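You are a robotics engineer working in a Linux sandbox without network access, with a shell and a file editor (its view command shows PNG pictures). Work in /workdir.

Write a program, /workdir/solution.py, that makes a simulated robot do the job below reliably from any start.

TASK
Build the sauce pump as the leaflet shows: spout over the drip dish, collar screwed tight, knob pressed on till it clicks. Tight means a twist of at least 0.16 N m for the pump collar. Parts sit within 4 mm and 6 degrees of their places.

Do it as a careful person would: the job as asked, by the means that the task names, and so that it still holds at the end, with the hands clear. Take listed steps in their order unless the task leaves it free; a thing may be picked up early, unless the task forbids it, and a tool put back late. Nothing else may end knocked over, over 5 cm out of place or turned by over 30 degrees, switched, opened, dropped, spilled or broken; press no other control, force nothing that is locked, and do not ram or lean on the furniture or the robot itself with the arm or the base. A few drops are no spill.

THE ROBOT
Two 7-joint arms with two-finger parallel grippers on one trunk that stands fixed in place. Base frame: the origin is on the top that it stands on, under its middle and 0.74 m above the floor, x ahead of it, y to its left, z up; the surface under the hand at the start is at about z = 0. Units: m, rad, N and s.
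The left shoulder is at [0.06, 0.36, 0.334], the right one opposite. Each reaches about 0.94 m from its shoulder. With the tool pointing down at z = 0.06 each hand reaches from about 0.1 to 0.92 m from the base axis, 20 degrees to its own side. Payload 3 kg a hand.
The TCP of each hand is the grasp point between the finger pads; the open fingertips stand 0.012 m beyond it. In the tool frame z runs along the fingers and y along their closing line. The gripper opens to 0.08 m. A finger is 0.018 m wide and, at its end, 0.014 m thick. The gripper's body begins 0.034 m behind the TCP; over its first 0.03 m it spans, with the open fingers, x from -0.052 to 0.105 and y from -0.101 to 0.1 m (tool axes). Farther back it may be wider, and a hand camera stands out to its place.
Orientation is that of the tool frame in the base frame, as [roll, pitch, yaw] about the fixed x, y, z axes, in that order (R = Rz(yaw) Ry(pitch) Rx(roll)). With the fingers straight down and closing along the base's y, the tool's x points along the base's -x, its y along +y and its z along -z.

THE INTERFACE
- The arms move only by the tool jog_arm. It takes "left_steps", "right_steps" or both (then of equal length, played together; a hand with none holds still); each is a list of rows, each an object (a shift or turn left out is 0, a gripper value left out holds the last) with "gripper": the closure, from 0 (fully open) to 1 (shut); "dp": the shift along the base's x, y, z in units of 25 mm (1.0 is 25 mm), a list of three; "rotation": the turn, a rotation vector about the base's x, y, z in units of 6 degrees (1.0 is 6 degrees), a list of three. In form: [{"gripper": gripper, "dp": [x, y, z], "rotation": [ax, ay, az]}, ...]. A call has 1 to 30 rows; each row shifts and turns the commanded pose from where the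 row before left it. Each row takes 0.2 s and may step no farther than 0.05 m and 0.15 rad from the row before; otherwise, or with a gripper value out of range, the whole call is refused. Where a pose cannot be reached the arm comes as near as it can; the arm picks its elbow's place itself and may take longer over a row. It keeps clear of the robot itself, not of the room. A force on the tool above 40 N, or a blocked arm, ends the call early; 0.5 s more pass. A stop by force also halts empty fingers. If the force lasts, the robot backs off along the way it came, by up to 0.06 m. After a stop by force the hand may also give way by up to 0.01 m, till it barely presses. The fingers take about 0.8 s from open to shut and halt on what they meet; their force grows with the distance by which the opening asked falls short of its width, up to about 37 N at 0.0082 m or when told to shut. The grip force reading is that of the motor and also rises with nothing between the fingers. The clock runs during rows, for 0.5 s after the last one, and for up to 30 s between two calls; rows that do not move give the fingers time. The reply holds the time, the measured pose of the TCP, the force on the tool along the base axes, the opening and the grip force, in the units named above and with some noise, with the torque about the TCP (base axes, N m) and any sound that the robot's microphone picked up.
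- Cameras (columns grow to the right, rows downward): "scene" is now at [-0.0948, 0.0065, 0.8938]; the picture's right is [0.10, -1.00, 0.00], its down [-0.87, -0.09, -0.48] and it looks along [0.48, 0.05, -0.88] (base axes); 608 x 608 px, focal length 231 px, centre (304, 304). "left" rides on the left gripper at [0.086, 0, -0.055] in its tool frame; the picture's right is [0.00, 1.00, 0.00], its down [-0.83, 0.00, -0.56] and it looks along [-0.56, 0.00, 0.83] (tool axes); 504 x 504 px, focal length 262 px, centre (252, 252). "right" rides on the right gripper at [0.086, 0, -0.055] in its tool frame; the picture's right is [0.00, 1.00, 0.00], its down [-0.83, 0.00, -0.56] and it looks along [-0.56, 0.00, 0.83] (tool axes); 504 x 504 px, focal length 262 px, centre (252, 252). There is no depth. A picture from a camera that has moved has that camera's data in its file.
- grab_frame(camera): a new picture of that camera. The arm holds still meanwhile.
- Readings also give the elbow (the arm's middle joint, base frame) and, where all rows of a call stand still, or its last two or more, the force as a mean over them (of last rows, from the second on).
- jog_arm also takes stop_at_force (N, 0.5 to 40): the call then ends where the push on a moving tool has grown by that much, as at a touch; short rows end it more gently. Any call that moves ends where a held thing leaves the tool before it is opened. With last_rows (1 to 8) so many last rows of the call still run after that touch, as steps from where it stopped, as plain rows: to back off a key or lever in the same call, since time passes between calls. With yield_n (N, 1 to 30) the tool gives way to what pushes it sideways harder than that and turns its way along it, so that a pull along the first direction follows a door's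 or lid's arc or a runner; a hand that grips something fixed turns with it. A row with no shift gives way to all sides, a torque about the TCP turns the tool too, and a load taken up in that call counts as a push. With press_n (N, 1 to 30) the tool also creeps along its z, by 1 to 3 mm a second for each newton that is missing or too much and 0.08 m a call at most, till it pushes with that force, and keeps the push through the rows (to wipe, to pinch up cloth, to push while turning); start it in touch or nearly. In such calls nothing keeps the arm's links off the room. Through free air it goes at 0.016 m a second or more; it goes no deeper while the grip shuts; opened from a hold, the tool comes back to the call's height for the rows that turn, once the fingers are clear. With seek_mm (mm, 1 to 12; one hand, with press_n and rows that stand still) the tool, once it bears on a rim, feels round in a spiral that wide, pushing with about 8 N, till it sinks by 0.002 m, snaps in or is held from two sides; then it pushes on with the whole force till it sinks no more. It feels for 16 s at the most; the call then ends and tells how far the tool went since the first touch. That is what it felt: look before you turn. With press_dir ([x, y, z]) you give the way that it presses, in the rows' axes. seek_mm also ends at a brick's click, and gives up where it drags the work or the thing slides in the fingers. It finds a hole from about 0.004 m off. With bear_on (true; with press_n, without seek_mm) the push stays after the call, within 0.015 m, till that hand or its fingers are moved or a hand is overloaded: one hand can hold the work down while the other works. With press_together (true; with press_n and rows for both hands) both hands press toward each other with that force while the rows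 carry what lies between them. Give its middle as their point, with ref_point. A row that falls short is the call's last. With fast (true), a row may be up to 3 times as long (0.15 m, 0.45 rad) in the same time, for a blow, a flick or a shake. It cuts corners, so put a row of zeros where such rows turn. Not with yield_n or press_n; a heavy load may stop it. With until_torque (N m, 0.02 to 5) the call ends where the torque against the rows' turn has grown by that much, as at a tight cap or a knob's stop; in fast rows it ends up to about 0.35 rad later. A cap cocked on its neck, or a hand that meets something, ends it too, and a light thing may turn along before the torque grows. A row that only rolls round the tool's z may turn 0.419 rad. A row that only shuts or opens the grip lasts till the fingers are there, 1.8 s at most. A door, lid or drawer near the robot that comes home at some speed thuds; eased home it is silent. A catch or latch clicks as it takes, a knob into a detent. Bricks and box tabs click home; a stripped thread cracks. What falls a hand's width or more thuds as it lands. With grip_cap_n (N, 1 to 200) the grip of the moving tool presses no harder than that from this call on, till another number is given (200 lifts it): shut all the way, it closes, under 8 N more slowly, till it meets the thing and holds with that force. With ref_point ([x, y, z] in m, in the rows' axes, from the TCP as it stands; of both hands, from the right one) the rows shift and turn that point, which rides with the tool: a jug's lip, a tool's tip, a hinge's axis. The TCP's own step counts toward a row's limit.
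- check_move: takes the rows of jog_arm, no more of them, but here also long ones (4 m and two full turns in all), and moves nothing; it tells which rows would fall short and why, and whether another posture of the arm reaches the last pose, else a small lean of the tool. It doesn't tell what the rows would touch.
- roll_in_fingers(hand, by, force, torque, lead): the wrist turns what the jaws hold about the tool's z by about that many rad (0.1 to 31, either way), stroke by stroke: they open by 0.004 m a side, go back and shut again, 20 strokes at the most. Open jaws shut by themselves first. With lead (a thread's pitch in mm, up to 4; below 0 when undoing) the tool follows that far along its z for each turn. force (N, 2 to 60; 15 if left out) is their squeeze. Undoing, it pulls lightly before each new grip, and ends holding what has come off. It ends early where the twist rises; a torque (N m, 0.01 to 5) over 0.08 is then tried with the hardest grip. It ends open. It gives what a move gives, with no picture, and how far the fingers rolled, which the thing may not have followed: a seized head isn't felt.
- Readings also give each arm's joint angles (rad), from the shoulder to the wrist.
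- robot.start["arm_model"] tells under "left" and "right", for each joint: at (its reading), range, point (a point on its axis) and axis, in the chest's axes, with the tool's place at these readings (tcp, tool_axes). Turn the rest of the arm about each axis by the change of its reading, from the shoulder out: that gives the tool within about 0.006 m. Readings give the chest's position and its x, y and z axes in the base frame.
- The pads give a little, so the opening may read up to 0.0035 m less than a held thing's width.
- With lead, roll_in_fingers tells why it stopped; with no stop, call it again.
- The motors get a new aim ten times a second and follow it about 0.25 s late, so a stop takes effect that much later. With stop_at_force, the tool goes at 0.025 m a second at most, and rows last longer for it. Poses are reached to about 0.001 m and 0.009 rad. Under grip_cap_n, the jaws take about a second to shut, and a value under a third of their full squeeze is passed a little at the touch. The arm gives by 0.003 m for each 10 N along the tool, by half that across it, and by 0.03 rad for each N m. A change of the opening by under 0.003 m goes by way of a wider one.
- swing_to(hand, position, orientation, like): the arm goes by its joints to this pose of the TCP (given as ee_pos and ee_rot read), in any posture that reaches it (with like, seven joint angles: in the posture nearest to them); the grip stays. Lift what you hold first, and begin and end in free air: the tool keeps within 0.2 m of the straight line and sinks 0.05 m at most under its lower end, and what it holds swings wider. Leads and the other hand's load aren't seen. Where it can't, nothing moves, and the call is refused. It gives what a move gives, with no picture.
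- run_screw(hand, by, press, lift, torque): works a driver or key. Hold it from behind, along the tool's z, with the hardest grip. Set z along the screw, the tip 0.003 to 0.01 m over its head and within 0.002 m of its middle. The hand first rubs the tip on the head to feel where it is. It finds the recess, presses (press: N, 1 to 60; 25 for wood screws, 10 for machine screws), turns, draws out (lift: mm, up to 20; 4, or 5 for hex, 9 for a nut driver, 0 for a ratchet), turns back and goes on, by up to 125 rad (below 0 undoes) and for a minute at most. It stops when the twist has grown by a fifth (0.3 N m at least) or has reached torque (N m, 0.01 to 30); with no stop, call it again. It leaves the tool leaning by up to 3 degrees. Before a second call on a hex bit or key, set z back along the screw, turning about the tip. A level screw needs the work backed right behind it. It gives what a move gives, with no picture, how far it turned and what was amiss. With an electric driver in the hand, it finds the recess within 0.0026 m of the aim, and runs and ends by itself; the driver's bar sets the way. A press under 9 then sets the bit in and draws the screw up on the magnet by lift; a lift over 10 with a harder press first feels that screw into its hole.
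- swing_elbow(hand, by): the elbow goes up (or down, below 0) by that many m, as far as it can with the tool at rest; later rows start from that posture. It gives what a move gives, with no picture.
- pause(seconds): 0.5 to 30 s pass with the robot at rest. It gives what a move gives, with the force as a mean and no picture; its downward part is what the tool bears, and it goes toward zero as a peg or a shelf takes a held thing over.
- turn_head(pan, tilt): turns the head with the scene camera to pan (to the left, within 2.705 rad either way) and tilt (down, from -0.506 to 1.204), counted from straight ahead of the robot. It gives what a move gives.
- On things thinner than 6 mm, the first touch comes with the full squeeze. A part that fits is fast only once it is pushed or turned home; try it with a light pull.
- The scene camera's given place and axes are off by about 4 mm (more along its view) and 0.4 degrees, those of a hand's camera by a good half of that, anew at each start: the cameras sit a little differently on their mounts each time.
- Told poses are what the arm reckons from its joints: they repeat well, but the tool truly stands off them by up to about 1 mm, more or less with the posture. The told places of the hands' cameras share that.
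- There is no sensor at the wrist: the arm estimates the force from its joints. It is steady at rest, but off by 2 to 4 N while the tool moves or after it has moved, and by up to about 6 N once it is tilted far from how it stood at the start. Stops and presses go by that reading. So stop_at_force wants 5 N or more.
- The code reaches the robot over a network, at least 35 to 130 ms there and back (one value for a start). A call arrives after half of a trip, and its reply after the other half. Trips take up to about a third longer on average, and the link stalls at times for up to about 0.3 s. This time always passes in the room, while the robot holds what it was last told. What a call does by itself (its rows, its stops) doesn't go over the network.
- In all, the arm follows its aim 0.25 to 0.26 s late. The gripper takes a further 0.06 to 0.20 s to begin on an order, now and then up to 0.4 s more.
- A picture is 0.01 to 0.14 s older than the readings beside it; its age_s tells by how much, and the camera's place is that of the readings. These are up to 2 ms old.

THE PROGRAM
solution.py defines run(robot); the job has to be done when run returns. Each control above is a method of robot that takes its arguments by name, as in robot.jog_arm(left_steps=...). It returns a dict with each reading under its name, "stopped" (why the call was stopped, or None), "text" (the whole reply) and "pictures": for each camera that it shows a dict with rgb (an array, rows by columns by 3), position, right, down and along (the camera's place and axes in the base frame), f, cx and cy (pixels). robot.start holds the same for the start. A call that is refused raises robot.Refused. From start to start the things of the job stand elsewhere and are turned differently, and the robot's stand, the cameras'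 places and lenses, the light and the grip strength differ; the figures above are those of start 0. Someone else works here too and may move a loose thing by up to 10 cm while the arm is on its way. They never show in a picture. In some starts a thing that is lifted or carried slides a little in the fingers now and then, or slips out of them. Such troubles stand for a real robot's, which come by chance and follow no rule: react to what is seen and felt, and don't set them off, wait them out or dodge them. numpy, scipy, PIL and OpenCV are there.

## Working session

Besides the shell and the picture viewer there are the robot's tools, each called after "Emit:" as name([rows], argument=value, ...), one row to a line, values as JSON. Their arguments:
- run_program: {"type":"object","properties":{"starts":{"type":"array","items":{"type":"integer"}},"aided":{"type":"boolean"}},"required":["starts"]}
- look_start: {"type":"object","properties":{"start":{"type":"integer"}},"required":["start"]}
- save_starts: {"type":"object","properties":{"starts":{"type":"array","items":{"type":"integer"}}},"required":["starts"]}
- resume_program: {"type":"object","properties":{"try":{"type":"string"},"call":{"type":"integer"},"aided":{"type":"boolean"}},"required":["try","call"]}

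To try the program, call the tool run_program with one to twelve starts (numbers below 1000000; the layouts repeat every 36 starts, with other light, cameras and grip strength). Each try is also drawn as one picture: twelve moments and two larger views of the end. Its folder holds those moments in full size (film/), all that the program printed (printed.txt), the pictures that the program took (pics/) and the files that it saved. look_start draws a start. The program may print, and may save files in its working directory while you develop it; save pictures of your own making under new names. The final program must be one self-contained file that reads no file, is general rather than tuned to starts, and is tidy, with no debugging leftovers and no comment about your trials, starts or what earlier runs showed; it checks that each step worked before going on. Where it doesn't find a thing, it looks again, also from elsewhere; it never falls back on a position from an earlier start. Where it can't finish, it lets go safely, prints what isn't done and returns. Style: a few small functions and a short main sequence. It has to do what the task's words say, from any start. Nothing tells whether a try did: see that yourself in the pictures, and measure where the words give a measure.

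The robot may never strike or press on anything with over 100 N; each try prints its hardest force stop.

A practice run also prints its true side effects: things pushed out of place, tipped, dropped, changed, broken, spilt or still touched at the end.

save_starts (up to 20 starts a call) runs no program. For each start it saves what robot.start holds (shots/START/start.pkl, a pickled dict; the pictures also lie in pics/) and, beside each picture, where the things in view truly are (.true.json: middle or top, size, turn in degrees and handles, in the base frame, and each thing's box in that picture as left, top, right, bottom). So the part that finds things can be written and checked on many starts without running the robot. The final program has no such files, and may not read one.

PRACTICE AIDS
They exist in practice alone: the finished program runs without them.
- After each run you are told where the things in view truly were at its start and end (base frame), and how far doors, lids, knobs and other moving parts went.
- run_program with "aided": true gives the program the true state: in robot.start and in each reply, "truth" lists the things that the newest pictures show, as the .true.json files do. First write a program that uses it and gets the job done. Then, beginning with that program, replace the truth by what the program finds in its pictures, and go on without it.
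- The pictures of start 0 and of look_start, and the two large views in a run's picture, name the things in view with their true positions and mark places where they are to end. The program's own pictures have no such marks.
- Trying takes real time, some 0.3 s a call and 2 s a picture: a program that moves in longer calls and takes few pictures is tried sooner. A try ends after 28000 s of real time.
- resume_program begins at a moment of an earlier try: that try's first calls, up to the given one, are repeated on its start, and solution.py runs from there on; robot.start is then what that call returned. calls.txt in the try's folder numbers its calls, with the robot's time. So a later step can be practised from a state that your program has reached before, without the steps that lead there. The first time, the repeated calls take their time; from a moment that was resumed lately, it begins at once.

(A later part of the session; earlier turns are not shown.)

View /workdir/v/a.png

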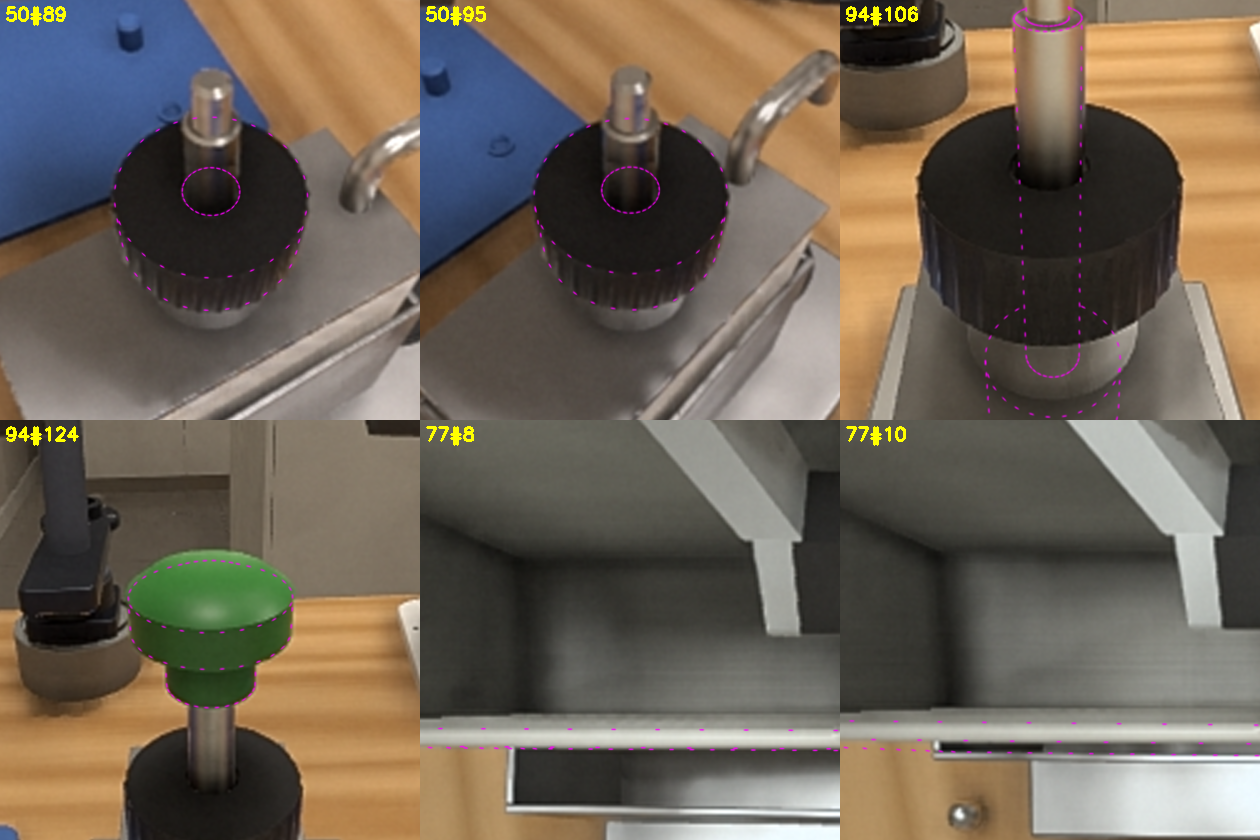

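```bash
cd /workdir && ls && cat build.sh && wc -l src/*.py && cat src/job.py
```

```text
P.json
build.sh
cal.pkl
dbg.py
dev.py
dev2.py
diag.py
dims.py
e1.py
e1a.txt
e1b.txt
e2.py
e3.py
e4.py
e5.py
e5a.py
ed.py
ev1.py
ev2.py
ev_a.txt
ev_all.txt
ev_b.txt
evall.sh
exp.py
fits
fits_old
hx.py
hx2.py
hx3.py
lg
lib0.py
meas.py
model7.py
models_p.py
mont.py
o10.txt
o19.pkl
old
pics
rf.py
rl.py
runs
shots
show.py
solution.py
src
start0
t1.py
t10.py
t11.py
t12.py
t13.py
t14.py
t15.py
t16.py
t17.py
t18.py
t19.py
t2.py
t3.py
t4.py
t5.py
t6.py
t7.py
t8.py
t9.py
tab.py
v
#!/bin/bash
cd /workdir; cat src/{geo,shape,things,see,find,arm,bench,plan,job}.py "$@" > solution.py; python3 -c "import ast;ast.parse(open('/workdir/solution.py').read())"; wc -l solution.py
  107 src/arm.py
  144 src/bench.py
  244 src/find.py
   79 src/geo.py
  370 src/job.py
   37 src/kin0.py
  146 src/plan.py
  147 src/see.py
  137 src/shape.py
   55 src/things.py
 1466 total


# ---------------------------------------------------------------- looking round

VANTAGES = [((.42, .25, .36), 120, 15), ((.33, -.08, .34), 80, 10), ((.25, .18, .36), 0, 30), ((.33, .44, .34), -80, 15)]


def park(bench):
    for arm in sorted(bench.arms, key=lambda arm: -norm(arm.q - PARK)):
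        bench.travel(arm, PARK)


def survey(bench, wander):
    """Pictures of the whole table from both hands, from the usual vantages or from others."""
    views = []
    if bench.things:
        park(bench)
    bench.things["unseen"] = np.eye(4)
    try:
        park(bench)
        for arm, side in zip(bench.arms, (1, -1)):
            bench.grip(arm, .08)
            for eye, azimuth, lean in VANTAGES:
                eye = np.multiply(eye, [1, side, 1]) + wander * RANDOM.uniform(-1, 1, (8, 3)) * [.1, .1, .02]
                attitude = spin(Z, side * azimuth + wander * RANDOM.uniform(-70, 70, 8)) @ spin(Y, lean) @ DOWN
                track, cost = bench.postures(arm, (shift(eye) @ attitude @ shift(-LENS[:3, 3]))[:, None])
                if cost.min() < np.inf:
                    bench.travel(arm, track[cost.argmin(), 0])
                    views.append(bench.look(arm))
            bench.travel(arm, PARK)
    finally:
        del bench.things["unseen"]
    return views


def take_stock(bench, needed):
    """Find what stands on the table, looking again from elsewhere until the stand and the needed part are found."""
    views, things = [], bench.things
    for wander in (0, 1, 1):
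        views += survey(bench, wander or bench.mishaps > 1)
        stays = lambda n: n in things and n not in PARTS and support(SHAPES[n], things[n], views, placed(things, n)) > .35
        names = [name for name in LOOKS if name not in bench.built and not stays(name)]
        for name in names:
            things.pop(name, None)
        for name in names:
            misled = lambda T: sum(n == name and norm(T[:3, 3] - at) < .015 for n, at in bench.empty)
            found = sorted(search(name, views, things), key=misled)
            if found:
                things[name] = found[0]
            if found and name == "stand":
                calibrate(bench.arms, views, things)
                for part in bench.built:
                    things[part] = seat(SEATS[part].host, things[SEATS[part].host], 1000 * things[part][2, 3])
        if needed in things and "stand" in things:
            return
    raise Trouble(f"the {needed if 'stand' in things else 'stand'} can't be found")


def sight(bench, name, arm):
    """Fit a loose part afresh from close by; one that isn't there any more is forgotten."""
    old, views = bench.things.pop(name), [bench.look(arm)]
    far = .003 if bench.other(arm).load else .01
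    T = refit(name, old, views, bench.things, (.003, .003, .001, .03, .03, .08), (far, far, .001, .03, .03, 25 * far))
    least = .03 if name == "spring" else 1.1 * LOOKS[name][2]
    if not bench.other(arm).load and rating(name, T, views, bench.things) < least:
        bench.empty.append((name, old[:3, 3]))
        raise Trouble(f"the {name} isn't where it was")
    bench.things[name] = rested(name, T, bench.things) if name == "ball" else T


def sight_built(bench, name, views):
    """The pose of the stand, or of a part built onto it, as these close views show it."""
    shape, others, T = SHAPES[name], placed(bench.things, name), bench.things[name]
    if name == "plunger":
        T = seat("body", sight_built(bench, "body", views), SEATS[name].rest)
    T = fit(shape, T, views, others, SNUG, 5, hub=0 * X)
    good, size = matched(shape, T, views, others)
    if good < .25 * size - 20:
        raise Trouble(f"the {name} isn't seen in its place")
    return T


def sight_load(bench, arm):
    """See how the part sits in the fingers; gives the view."""
    view, (name, pose, width, _) = bench.look(arm), arm.load
    T = refit(name, arm.T @ pose, [view], bench.things, (.001, .0007, .001, .01, .02, .03),
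              (.005, .0007, .008, .015, .15, .04), arm.T, inv(pose)[:3, 3])
    if arm.opening < .004 and (width > 4 or support(SHAPES[name], T, [view], []) < .25):
        arm.load = None
        raise Trouble(f"the {name} has slipped out of the fingers")
    arm.load = arm.load._replace(pose=inv(arm.T) @ T)
    view.screens += arm.held()
    return view


# ---------------------------------------------------------------- handling

def move(bench, arm, T, force=15):
    """Glide through what should be free air."""
    stopped = bench.glide(arm, T, stop_at_force=force)
    if stopped or norm(gap(arm.T, T)[:3]) > .006:
        raise Trouble(f"the {arm.hand} hand {'was ' + stopped if stopped else 'fell short'}")


def let_go(bench, arm):
    """Open the fingers a little and draw back."""
    bench.grip(arm, arm.opening + .011)
    arm.load = None
    bench.glide(arm, arm.T @ shift(-.07 * Z), stop_at_force=20)


def approach(bench, name):
    """Bring an open hand in front of a part; gives the arm and the grasp."""
    for _ in range(4):
        for margin in MARGINS:
            if plan := choose(bench, name, margin):
                break
        else:
            raise Trouble(f"no hand can take hold of the {name}")
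        (arm, grasp, posture), before = plan, bench.things[name]
        if not bench.other(arm).load:
            bench.travel(bench.other(arm), PARK)
        bench.grip(arm, grasp.opening / 1000)
        bench.travel(arm, posture)
        sight(bench, name, arm)
        hand, tool = gripper(grasp.opening), bench.things[name] @ inv(before) @ grasp.tool
        tool = shift(Z * max(0, .0012 - hand.lowest(tool))) @ tool
        room = tool_room(hand, None, backed(tool[None], [0, .012, .025, .04, .055]), bench.obstacles()).min()
        if room > min(margin, .001) - .0015 and norm(gap(grasp.tool, tool) / [.01, .01, .01, .15, .15, .15]) < 1:
            return arm, grasp._replace(tool=tool)
    raise Trouble(f"the {name} doesn't keep its place")


def pick(bench, name):
    """Take up a part from the table, or out of the other hand; gives the arm."""
    arm, grasp = approach(bench, name)
    move(bench, arm, grasp.tool @ shift(-.055 * Z))
    bench.glide(arm, grasp.tool, stop_at_force=10)
    if norm(gap(arm.T, grasp.tool)[:3]) > .003:
        raise Trouble(f"the hand is blocked on its way to the {name}")
    bench.grip(arm, 0)
    if not -5 < 1000 * arm.opening - grasp.grip.width < 3:
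        raise Trouble(f"the fingers missed the {name}")
    arm.load, giver, T = grasp.grip, bench.other(arm), bench.things.pop(name)
    if giver.load:
        let_go(bench, giver)
        bench.travel(giver, PARK)
    else:
        bench.taken_from = T
        sight_load(bench, arm)
        seated = norm((T - bench.things["stand"])[:2, 3]) < .025
        move(bench, arm, shift(Z * (SEATS[name].stages[0][1] / 1000 - T[2, 3] if seated else .06)) @ arm.T, 25)
    return arm


def pass_on(bench, arm):
    """Let the other hand take the held part by its top; gives that arm."""
    sight_load(bench, arm)
    bench.travel(arm, offering(bench, arm))
    sight_load(bench, arm)
    bench.things[arm.load.name] = arm.T @ arm.load.pose
    return pick(bench, arm.load.name)


def hover(bench, arm, goals, rise):
    """Carry the held part over the handiest of the goal poses; gives that goal."""
    sight_load(bench, arm)
    cost, goal, posture = set_down(bench, arm, arm.load, goals, rise)
    if cost == np.inf:
        raise Trouble(f"the {arm.load.name} can't be set down as it is held")
    bench.travel(arm, posture)
    return goal


def put_back(bench, arm):
    """Set the held part down where it was found, as it lay or upright."""
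    name, T = arm.load.name, bench.taken_from
    place = spot(T, SHAPES[name].middle) * [1, 1, 0]
    upright = shift(place + Z * floor_height(bench.things, place[None])[0]) @ spin(Z, ROUND)
    goal = hover(bench, arm, np.concatenate([T[None], upright]), .06)
    sight_load(bench, arm)
    move(bench, arm, shift(.05 * Z) @ goal @ inv(arm.load.pose))
    bench.glide(arm, shift(-.001 * Z) @ goal @ inv(arm.load.pose), pace=.003, stop_at_force=6)
    let_go(bench, arm)
    bench.things[name] = goal


# ---------------------------------------------------------------- building

Seat = namedtuple("Seat", "host stages rest turns")
SEATS = {  # what a part sits on; over what, and at which heights in mm, it is lined up on its way down and then let go;
    # the height at which it rests; and how it may be turned there
    "stand": Seat(None, [], 0, ONE),
    "jar": Seat("stand", [("stand", 125), ("stand", 105), ("stand", 15)], 15, (0, 180)),
    "body": Seat("jar", [("jar", 150), ("jar", 42), ("jar", 27)], 27, ONE),
    "ball": Seat("body", [("body", 195), ("body", 180), ("body", 171)], 30, ROUND),
    "spring": Seat("body", [("body", 197), ("body", 173), ("body", 158), ("body", 125)], 35, ROUND),
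    "plunger": Seat("body", [("body", 190), ("body", 173), ("body", 158), ("body", 110)], 110, ROUND),
    "collar": Seat("body", [("plunger", 236), ("plunger", 204), ("body", 173), ("body", 162)], 162, ROUND),
    "knob": Seat("plunger", [("plunger", 236), ("plunger", 219), ("plunger", 203)], 202, ROUND),
}
TIGHT = 154  # the collar's height in mm when it is screwed home


def seat(host, T, height, turns=0):
    """Upright poses at that height in line with the top of the host, which has pose T."""
    top = SHAPES[host].corners[:, 2].max()
    at = spot(T, top * Z) + Z * ((height - SEATS[host].rest) / 1000 - top)
    return shift(at) @ spin(Z, heading(T) + np.array(turns))


def targets(bench, name):
    """The poses in which a part may be let go, and how far above them it is first lined up."""
    (_, first), *_, (host, last) = SEATS[name].stages
    return seat(host, bench.things[host], last, SEATS[name].turns), (first - last) / 1000


def nearest(arm, tools):
    return tools[norm(gap(arm.T, tools)[:, 3:], axis=1).argmin()]


def descend(bench, arm):
    """Ease the held part into its seat, pecking in a widening spiral round a rim in the way; tells whether it got there."""
    (_, stages, _, turns), jams, views = SEATS[arm.load.name], Counter(), []
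    for (host, above), (_, below) in zip(stages, stages[1:]):
        for lift in (0, *[.003] * 15):
            views = views[:1] + [sight_load(bench, arm)]
            T = nearest(arm, seat(host, sight_built(bench, host, views), below, turns) @ inv(arm.load.pose))
            T = shift(spot(turn(2.4 * jams[host] * Z), .0008 * jams[host] ** .5 * X)) @ T
            if norm(gap(arm.T, T)[3:]) > .25:
                return False
            held = (arm.T @ arm.load.pose - T @ arm.load.pose)[2, 3]
            move(bench, arm, shift(Z * (held + lift)) @ T)
            bench.glide(arm, shift(-.001 * Z) @ T, pace=.0015, stop_at_force=6)
            if arm.T[2, 3] - T[2, 3] < np.clip((above - below) / 5000, .0022, .008):
                break
            jams[host] += 1
        else:
            return False
    return True


def clicked(bench, arm):
    """Press the knob on; tells whether its click was heard."""
    bench.jog(arm, [{}] * 5, press_n=10, press_dir=[0, 0, -1])
    return "snap" in bench.heard or "click" in bench.heard


def insert(bench, arm):
    """Put the held part into its seat, drawing it back and lining it up anew where it doesn't go in."""
    name = arm.load.name
    for _ in range(2):
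        hover(bench, arm, *targets(bench, name))
        bench.heard = ""
        if descend(bench, arm) and (name != "knob" or clicked(bench, arm)):
            return
        move(bench, arm, shift(Z * (SEATS[name].stages[0][1] / 1000 - (arm.T @ arm.load.pose)[2, 3])) @ arm.T, 25)
    raise Trouble(f"the {name} doesn't go in")


def confirm(bench, arm, name, height):
    """See, or hear, that a part that was let go sits in its place."""
    things, host = bench.things, SEATS[name].host
    things[name] = seat(host, things[host], height)
    if name in ("ball", "spring"):
        if "thud" not in bench.heard and search(name, survey(bench, 0), things):
            del things[name]
            raise Trouble(f"the {name} hasn't dropped into the body")
        return
    views = [bench.look(arm)]
    place = seat(host, sight_built(bench, host, views), height)
    things[name] = refit(name, place, views, things, SNUG, (.004, .004, .003, .04, .04, .04), hub=0 * X)
    off = gap(place, things[name]) / [.007, .007, .0035, .1, .1, .1]
    if np.abs(off).max() > 1 or support(SHAPES[name], things[name], views, placed(things, name)) < .25:
        raise Trouble(f"the {name} doesn't sit in its place")


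def install(bench, name):
    """Take up a part, pass it to the other hand if it lay awkwardly, and build it in."""
    arm = pick(bench, name)
    if not arm.load.final:
        arm = pass_on(bench, arm)
    insert(bench, arm)
    let_go(bench, arm)
    confirm(bench, arm, name, SEATS[name].rest)


def straddle(bench):
    """Bring an open, upright hand down round the collar as far as the plunger's rod allows; gives the arm."""
    above = lambda body: seat("body", body, 181, ROUND) @ DOWN
    plans = [(arm, *bench.postures(arm, backed(above(bench.things["body"]), [0, .035, .07]))) for arm in bench.arms]
    arm, track, cost = min(plans, key=lambda plan: plan[2].min() - .2 * norm(plan[0].q - PARK))
    if cost.min() == np.inf:
        raise Trouble("no hand reaches the collar from above")
    bench.travel(bench.other(arm), PARK)
    bench.grip(arm, .058)
    bench.travel(arm, track[cost.argmin(), -1])
    for height in (.045, .005):
        T = nearest(arm, above(sight_built(bench, "body", [bench.look(arm)])))
        move(bench, arm, shift(Z * max(height, arm.T[2, 3] - T[2, 3] - .01)) @ T)
        move(bench, arm, shift(Z * height) @ T)
    bench.glide(arm, shift(-.005 * Z) @ T, pace=.001, stop_at_force=5)
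    move(bench, arm, shift(.0005 * Z) @ arm.T)
    return arm


def tighten(bench, name):
    """Screw the collar down till a fresh grip meets nearly twice the twist that is asked; undo one that binds early."""
    arm, turned = straddle(bench), 0
    for _ in range(4):
        reply = bench.call("roll_in_fingers", hand=arm.hand, by=22, force=30, torque=.3)
        turned += reply["fingers rolled"]
        if "twist" in str(reply["stopped"]) and reply["fingers rolled"] < .2:
            break
    else:
        raise Trouble("the collar doesn't get tight")
    let_go(bench, arm)
    try:
        confirm(bench, arm, name, TIGHT)
    except Trouble:
        bench.call("roll_in_fingers", hand=straddle(bench).hand, by=-np.clip(turned, 1, 20).item(), force=30, torque=1)
        raise


# ---------------------------------------------------------------- the job

def recover(bench):
    """After a mishap: draw the empty hands out of the clutter and put down what is held."""
    for arm in sorted(bench.arms, key=lambda arm: bool(arm.load)):
        try:
            if arm.load:
                bench.things.pop(arm.load.name, None)
                bench.travel(bench.other(arm), PARK)
                put_back(bench, arm)
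        except Trouble:
            if arm.load:
                bench.glide(arm, shift(-Z * (tool_room(arm.shape(), arm.load, arm.T[None], [])[0] + .001)) @ arm.T, stop_at_force=6)
        if arm.load or bench.room(arm, arm.q[None]) < .015:
            let_go(bench, arm)


def persist(bench, step, name):
    """Try a step until it has worked, taking stock anew where that is needed; tells whether it did work."""
    for bench.mishaps in range(7):
        try:
            if name not in bench.things or "stand" not in bench.things or bench.mishaps > 1:
                take_stock(bench, name)
            step(bench, name)
            return True
        except Trouble as trouble:
            print(f"Mishap: {trouble}.")
            recover(bench)
    return False


def raise_hands(bench):
    rows = {f"{arm.hand}_steps": [{"dp": [0, 0, (.4 - arm.T[2, 3]) / .025 / 6]}] * 6 for arm in bench.arms}
    bench.call("jog_arm", **rows)


def run(robot):
    bench = Bench(robot)
    steps = [(install, name) for name in PARTS[:-1]] + [(tighten, "collar"), (install, "knob")]
    raise_hands(bench)
    while steps and persist(bench, *steps[0]):
        bench.built.append(steps.pop(0)[1])
    with suppress(Trouble):
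        park(bench)
    for step, name in steps:
        print(f"Not done: {step.__name__} the {name}.")
```

```bash
cd /workdir && cat src/geo.py src/shape.py src/things.py
```

```text
from collections import Counter, namedtuple
from contextlib import suppress
from copy import copy
from functools import lru_cache
from itertools import accumulate

import cv2
import numpy as np
from numpy.linalg import inv, norm
from scipy.sparse.csgraph import dijkstra
from scipy.spatial import ConvexHull, cKDTree
from scipy.spatial.transform import Rotation

X, Y, Z = np.eye(3)
RANDOM = np.random.default_rng(0)


class Trouble(Exception):
    """A step did not go as it should."""


# ---------------------------------------------------------------- poses

def unit(v):
    return v / (norm(v, axis=-1, keepdims=True) + 1e-12)


def shift(at):
    """4x4 pose, or a stack of them, that only shifts."""
    T = np.tile(np.eye(4), np.shape(at)[:-1] + (1, 1))
    T[..., :3, 3] = at
    return T


def turn(vector):
    """4x4 pose, or a stack of them, that only turns by a rotation vector."""
    T = shift(0 * np.asarray(vector))
    T[..., :3, :3] = Rotation.from_rotvec(np.reshape(vector, (-1, 3))).as_matrix().reshape(T.shape[:-2] + (3, 3))
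    return T


def spin(axis, degrees):
    return turn(np.radians(degrees)[..., None] * axis)


def frame(at, axes):
    """Pose from an origin and three nearly square axes."""
    return shift(at) @ turn(Rotation.from_matrix(np.transpose(axes)).as_rotvec())


def carry(T, points):
    """Rows of points moved by one pose, or by each of a stack of poses."""
    return points @ np.swapaxes(T[..., :3, :3], -1, -2) + T[..., None, :3, 3]


def spot(T, point):
    """One point moved by a pose, or by each of a stack of poses."""
    return T[..., :3, :3] @ point + T[..., :3, 3]


def gap(A, B):
    """Shift and rotation vector, in base axes, that lead from pose A to pose B."""
    R = B[..., :3, :3] @ np.swapaxes(A[..., :3, :3], -1, -2)
    vector = Rotation.from_matrix(R.reshape(-1, 3, 3)).as_rotvec().reshape(R.shape[:-1])
    return np.concatenate([B[..., :3, 3] - A[..., :3, 3], vector], -1)


def heading(T):
    """Turn of a pose's x axis about the upright, in degrees."""
    return np.degrees(np.arctan2(T[1, 0], T[0, 0]))


def nudged(T, step, about=0 * X):
    """Pose T after a shift and a turn in base axes, the turn about one of its own points."""
    hub = spot(T, about)
    return shift(hub + step[..., :3]) @ turn(step[..., 3:]) @ shift(-hub) @ T


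DOWN = spin(Y, 180)


# ---------------------------------------------------------------- shapes

def ring(r, z, x=0, y=0, n=28):
    a = np.arange(n) * 2 * np.pi / n
    return np.stack([x + r * np.cos(a), y + r * np.sin(a), np.full(n, z)], 1)


def rect(a, b, z, x=0, y=0):
    return np.array([[x + a, y + b, z], [x - a, y + b, z], [x - a, y - b, z], [x + a, y - b, z]], float)


def rounded(a, b, z, r):
    return np.vstack([ring(r, z, x, y, 8) for x, y, _ in rect(a - r, b - r, 0)])


def drum(r, z0, z1, x=0, y=0):
    return np.vstack([ring(r, z0, x, y), ring(r, z1, x, y)])


def block(a, b, z0, z1, x=0, y=0):
    return np.vstack([rect(a, b, z0, x, y), rect(a, b, z1, x, y)])


def pipe(r, *joints):
    """Straight round pieces from joint to joint, each joint given as x and z."""
    joints = np.insert(np.array(joints, float), 1, 0, axis=1)
    return [carry(shift(a) @ turn(Y * np.arctan2(way[0], way[2])), drum(r, 0, norm(way))[::2])
            for a, way in zip(joints, np.diff(joints, axis=0))]


def edge_samples(a, b, face, other, sharp, pitch):
    """Rows of point, direction, both face normals, sharpness and length along one edge."""
    length = norm(b - a)
    n = int(length / pitch) + 1
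    return [[*(a + (b - a) * (i + .5) / n), *((b - a) / length), *face, *other, sharp, length / n] for i in range(n)]


def hull_edges(hull, pitch):
    rows = []
    for f, k in np.argwhere(hull.neighbors > np.arange(len(hull.neighbors))[:, None]):
        face, other = hull.equations[[f, hull.neighbors[f, k]], :3]
        if face @ other < .9999:
            rows += edge_samples(*hull.points[np.delete(hull.simplices[f], k)], face, other, face @ other < .75, pitch)
    return rows


def hull_planes(hull):
    return np.unique(np.float32(hull.equations.round(6)), axis=0)


class Shape:
    """A thing's form in mm. The eye meets its convex solids, pipes and loops; the arm meets its bulk."""

    def __init__(self, solids=(), pipes=(), loops=(), bulk=None, pitch=6):
        solids, pipes = ([ConvexHull(piece / 1000) for piece in group] for group in (solids, pipes))
        bulk = [ConvexHull(piece / 1000) for piece in bulk] if bulk else solids + pipes
        pitch /= 1000
        self.opaque, self.planes = [hull_planes(h) for h in solids], [hull_planes(h) for h in bulk]
        self.pieces, self.corners = [h.points for h in {*solids, *pipes, *bulk}], np.vstack([h.points for h in bulk])
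        self.half = np.ptp(self.corners, axis=0) / 2
        self.middle = self.corners.min(0) + self.half
        self.radius = norm(self.corners - self.middle, axis=1).max()
        skin = np.vstack([self.corners] + [np.array(hull_edges(h, pitch))[:, :3] for h in bulk])
        self.skin = np.float32(skin[np.unique(skin // pitch, axis=0, return_index=True)[1]])
        rows = [row for h in solids for row in hull_edges(h, pitch)]
        rows += [row for h in pipes for row in hull_edges(h, pitch) if not row[12]]
        for points, face in loops:
            for a, b in zip(points / 1000, np.roll(points, 1, 0) / 1000):
                rows += edge_samples(a, b, face, face, True, pitch)
        self.edges = np.array(rows)

    def distance(self, points, enough=.03):
        """Lower bound of each point's distance from the bulk; negative inside."""
        rows = np.ascontiguousarray(points.reshape(-1, 3).T, np.float32)
        out = (np.abs(rows - np.float32(self.middle[:, None])) - np.float32(self.half[:, None])).max(0)
        near = rows[:, out < enough]
        out[out < enough] = np.min([(p[:, :3] @ near + p[:, 3:]).max(0) for p in self.planes], 0)
        return out.reshape(points.shape[:-1])

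    def room(self, poses, other, T):
        """Distance from this shape, at each of the poses, to another shape at pose T."""
        local = np.float32(inv(T) @ poses).reshape(-1, 4, 4)
        out = other.distance(spot(local, self.middle), self.radius + .03) - self.radius
        near = np.flatnonzero(out < .03)
        for part in (near[i:i + 40] for i in range(0, len(near), 40)):
            out[part] = np.minimum(other.distance(carry(local[part], self.skin)).min(-1),
                                   self.distance(carry(inv(local[part]), other.skin)).min(-1))
        return out.reshape(poses.shape[:-2])

    def lowest(self, T):
        return (T[..., 2, :3] @ self.corners.T).min(-1) + T[..., 2, 3]

    def hides(self, points, eye):
        """Which points have a solid between them and the eye."""
        hidden = np.zeros(len(points), bool)
        for p in self.opaque:
            near, far = points @ p[:, :3].T + p[:, 3] + .0004, p[:, :3] @ eye + p[:, 3] + .0004
            cut = near / (near - far + 1e-12)
            enter = np.where(near > 0, np.where(far < 0, cut, 2), 0).max(1)
            leave = np.where((near <= 0) & (far > 0), cut, 1).min(1)
            hidden |= enter < leave
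        return hidden

    def outline(self, eye):
        """Visible edge points seen from the eye, with each edge's direction and length."""
        e = self.edges
        ray = unit(eye - e[:, :3])
        front, back = (ray * e[:, 6:9]).sum(1) >= 0, (ray * e[:, 9:12]).sum(1) >= 0
        keep = np.flatnonzero(np.where(e[:, 12] > 0, front | back, front != back))
        keep = keep[~self.hides(e[keep, :3], eye)]
        e, ray = e[keep], ray[keep]
        along = np.where(e[:, 12:13] > 0, e[:, 3:6], unit(np.cross(ray, e[:, 6:9] + e[:, 9:12])))
        return e[:, :3], along, e[:, 13] * norm(np.cross(e[:, 3:6], ray), axis=1)


@lru_cache(None)
def gripper(opening, seen=False):
    """The hand in its tool frame with the fingers that many mm apart, or as much of it as its camera sees."""
    w = opening / 2
    fingers = [piece * [1, side, 1] for side in (1, -1) for piece in (
        block(9, 7, -7, 12, 0, w + 7), np.vstack([rect(9.5, 5, -4, 0, w + 9), block(10.5, 8, -35, -22, 0, w + 19)]))]
    if seen:
        return Shape([piece * [1.12, 1, 1] + Z for piece in fingers] + [block(24, 103, -112, -33)], pitch=99)
    camera = np.vstack([block(5, 8, -97, -87, 30), block(19, 16, -82, -47, 95)])
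    return Shape(fingers + [block(21, 103, -112, -34), block(12, 17, -81, -43, -40), camera,
                            block(57, 92, -158, -112, -12), drum(46, -200, -112)[::2]], pitch=8)


PAD = np.array([[-9, 48.7, -4.7], [-9, 40.5, -4.5], [-9, 40.5, 1.2], [0, 37, 6.8],
                [9, 38.7, 9.9], [9, 49.5, 10.2], [9, 49.6, -3.9]])
PADS = Shape(loops=[(PAD * [1, side, 1], X) for side in (1, -1)], bulk=[block(9, 50, -6, 12)], pitch=1.5)  # fully open
TRUNK = Shape([drum(50, 0, 60), block(85, 28, 50, 112, -5), np.vstack([ring(20, 110), ring(50, 900, -40)])[::2]]
              + [piece for y in (360, -360) for piece in (
                  drum(60, 0, 280, 60, y), np.vstack([ring(72, 0, 60, y), rect(85, 97, 0, -10, y), ring(60, 140, 60, y),
                                                      rect(70, 55, 140, -10, y)]))], pitch=25)


# ---------------------------------------------------------------- the things of the job

def both(piece, axis):
    return [piece, piece * (1 - 2 * axis)]


SHAPES = {
    "leaflet": Shape([np.array([[x, y, z] for y in (-210, 210) for x, z in ((-94, 0), (-91, 0), (41, 265), (44, 265))])],
                     bulk=[np.vstack([rect(95, 211, 0), rect(28, 211, 267, 69)])], pitch=20),
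    "board": Shape([block(99.8, 104.7, 0, 6.5)], bulk=[block(100, 105, 0, 8)], pitch=10),
    "cup": Shape([drum(24, 8, 46.5)], loops=[(ring(17.7, 46.5), Z)], bulk=[drum(24, 8, 48)]),
    "peg": Shape([drum(7.4, 8, 27.5)], pitch=4),
    "press": Shape([block(49.2, 119, 0, 17.5), *both(drum(5, 17.5, 102, 0, 100)[::2], Y)],
                   bulk=[block(50, 120, 0, 24), *both(drum(7, 20, 102, 0, 100)[::2], Y)], pitch=10),
    "stand": Shape([block(98.3, 68.4, 0, 13, 29), block(63.2, 32.3, 13, 98.1)],
                   loops=[(rect(61.5, 30.5, 98.1), Z), (ring(28, 17, 97.5), Z)],
                   bulk=[block(100, 70, 0, 18, 29), block(64, 33, 13, 100)], pitch=8),
    "jar": Shape([np.vstack([rounded(57.7, 26.4, .3, 4), rounded(59.8, 28.9, 114.7, 4)])], loops=[(rect(56.7, 26.2, 114.8), Z)],
                 bulk=[*both(np.vstack([rect(57, 1.5, 0, 0, 25), rect(60, 1.5, 115, 0, 27.5)]), Y),
                       *both(np.vstack([rect(1.5, 26.5, 0, 55.5), rect(1.5, 29, 115, 58.5)]), X)], pitch=7),
    "body": Shape([drum(16.7, 0, 139.5), block(61.9, 29, 103, 106)],
                  pipe(4.8, (52, 106), (52, 122), (58, 128), (92, 128), (98, 122), (98, 110)), [(ring(14.4, 139.5), Z)]),
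    "ball": Shape([np.vstack([ring(8 * np.cos(a), 8 + 8 * np.sin(a), n=16) for a in np.linspace(-1.4, 1.4, 9)])]),
    "spring": Shape([drum(12.8, 0, 75)], pitch=4),
    "plunger": Shape([drum(14.2, 0, 14.5), drum(5.6, 14.5, 91), drum(3.5, 91, 103.5)], pitch=4),
    "collar": Shape([drum(23.1, 0, 17.5)], loops=[(ring(6.9, 17.5), Z), (ring(18, 0), -Z)]),
    "knob": Shape([drum(11, 0, 13), np.vstack([ring(11, 13), drum(19, 15.4, 24.2), ring(10, 28.4), ring(3, 29)])],
                  loops=[(ring(5, 0), -Z)]),
}
SHAPES["second board"] = SHAPES["board"]
SHAPES["unseen"] = Shape([block(350, 700, 0, 150, 400), np.vstack([rect(160, 450, 0, 540), rect(110, 450, 275, 590)])], pitch=50)
WIRE = np.array([(11.8 * np.cos(2 * np.pi * t), 11.8 * np.sin(2 * np.pi * t), np.interp(t, [0, 1, 11, 12], [1.2, 3.6, 71.4, 73.8]))
                 for t in np.linspace(0, 12, 241)]) / 1000  # the middle line of the spring's wire
PARTS = ("jar", "body", "ball", "spring", "plunger", "collar", "knob")
FIXTURES = ("leaflet", "board", "second board", "press", "stand")
BENEATH = ("board", "second board", "cup", "peg")
ALL, HALF, ONE = np.arange(0, 360, 8), np.arange(0, 180, 8), np.zeros(1)
LOOKS = {  # colour, a point of that colour in mm, least score, and the ways it rests: tilt about its x, turns on the table
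    "leaflet": ("plain", (-60, 0, 66), .4, [(0, np.arange(-36, 37, 4))]),
    "board": ("blue", (0, 0, 8), .3, [(0, HALF)]),
    "second board": ("blue", (0, 0, 8), .3, [(0, HALF)]),
    "press": ("green", (0, 0, 15), .3, [(0, HALF)]),
    "stand": ("plain", (0, 0, 70), .4, [(0, ALL)]),
    "jar": ("plain", (0, 0, 60), .36, [(0, HALF), (91, ALL)]),
    "body": ("plain", (0, 0, 100), .33, [(0, ALL), (83, ALL), (-83, ALL)]),
    "cup": ("blue", (0, 22, 46), .4, [(0, ONE)]),
    "knob": ("green", (0, 0, 18), .3, [(0, ONE), (180, ONE), (62, ALL[::3]), (90, ALL[::3])]),
    "collar": ("plain", (0, 0, 9), .36, [(0, ONE), (180, ONE), (90, ALL[::2])]),
    "plunger": ("plain", (0, 0, 8), .26, [(0, ONE), (96, ALL), (25, ALL[::3]), (55, ALL[::2])]),
    "spring": ("striped", (0, 0, 37), .17, [(0, ONE), (90, HALF), (25, ALL[::3]), (55, ALL[::2])]),
    "ball": ("plain", (0, 0, 8), .09, [(0, ONE)]),
    "peg": ("blue", (0, 0, 27), .42, [(0, ONE)]),
}
```

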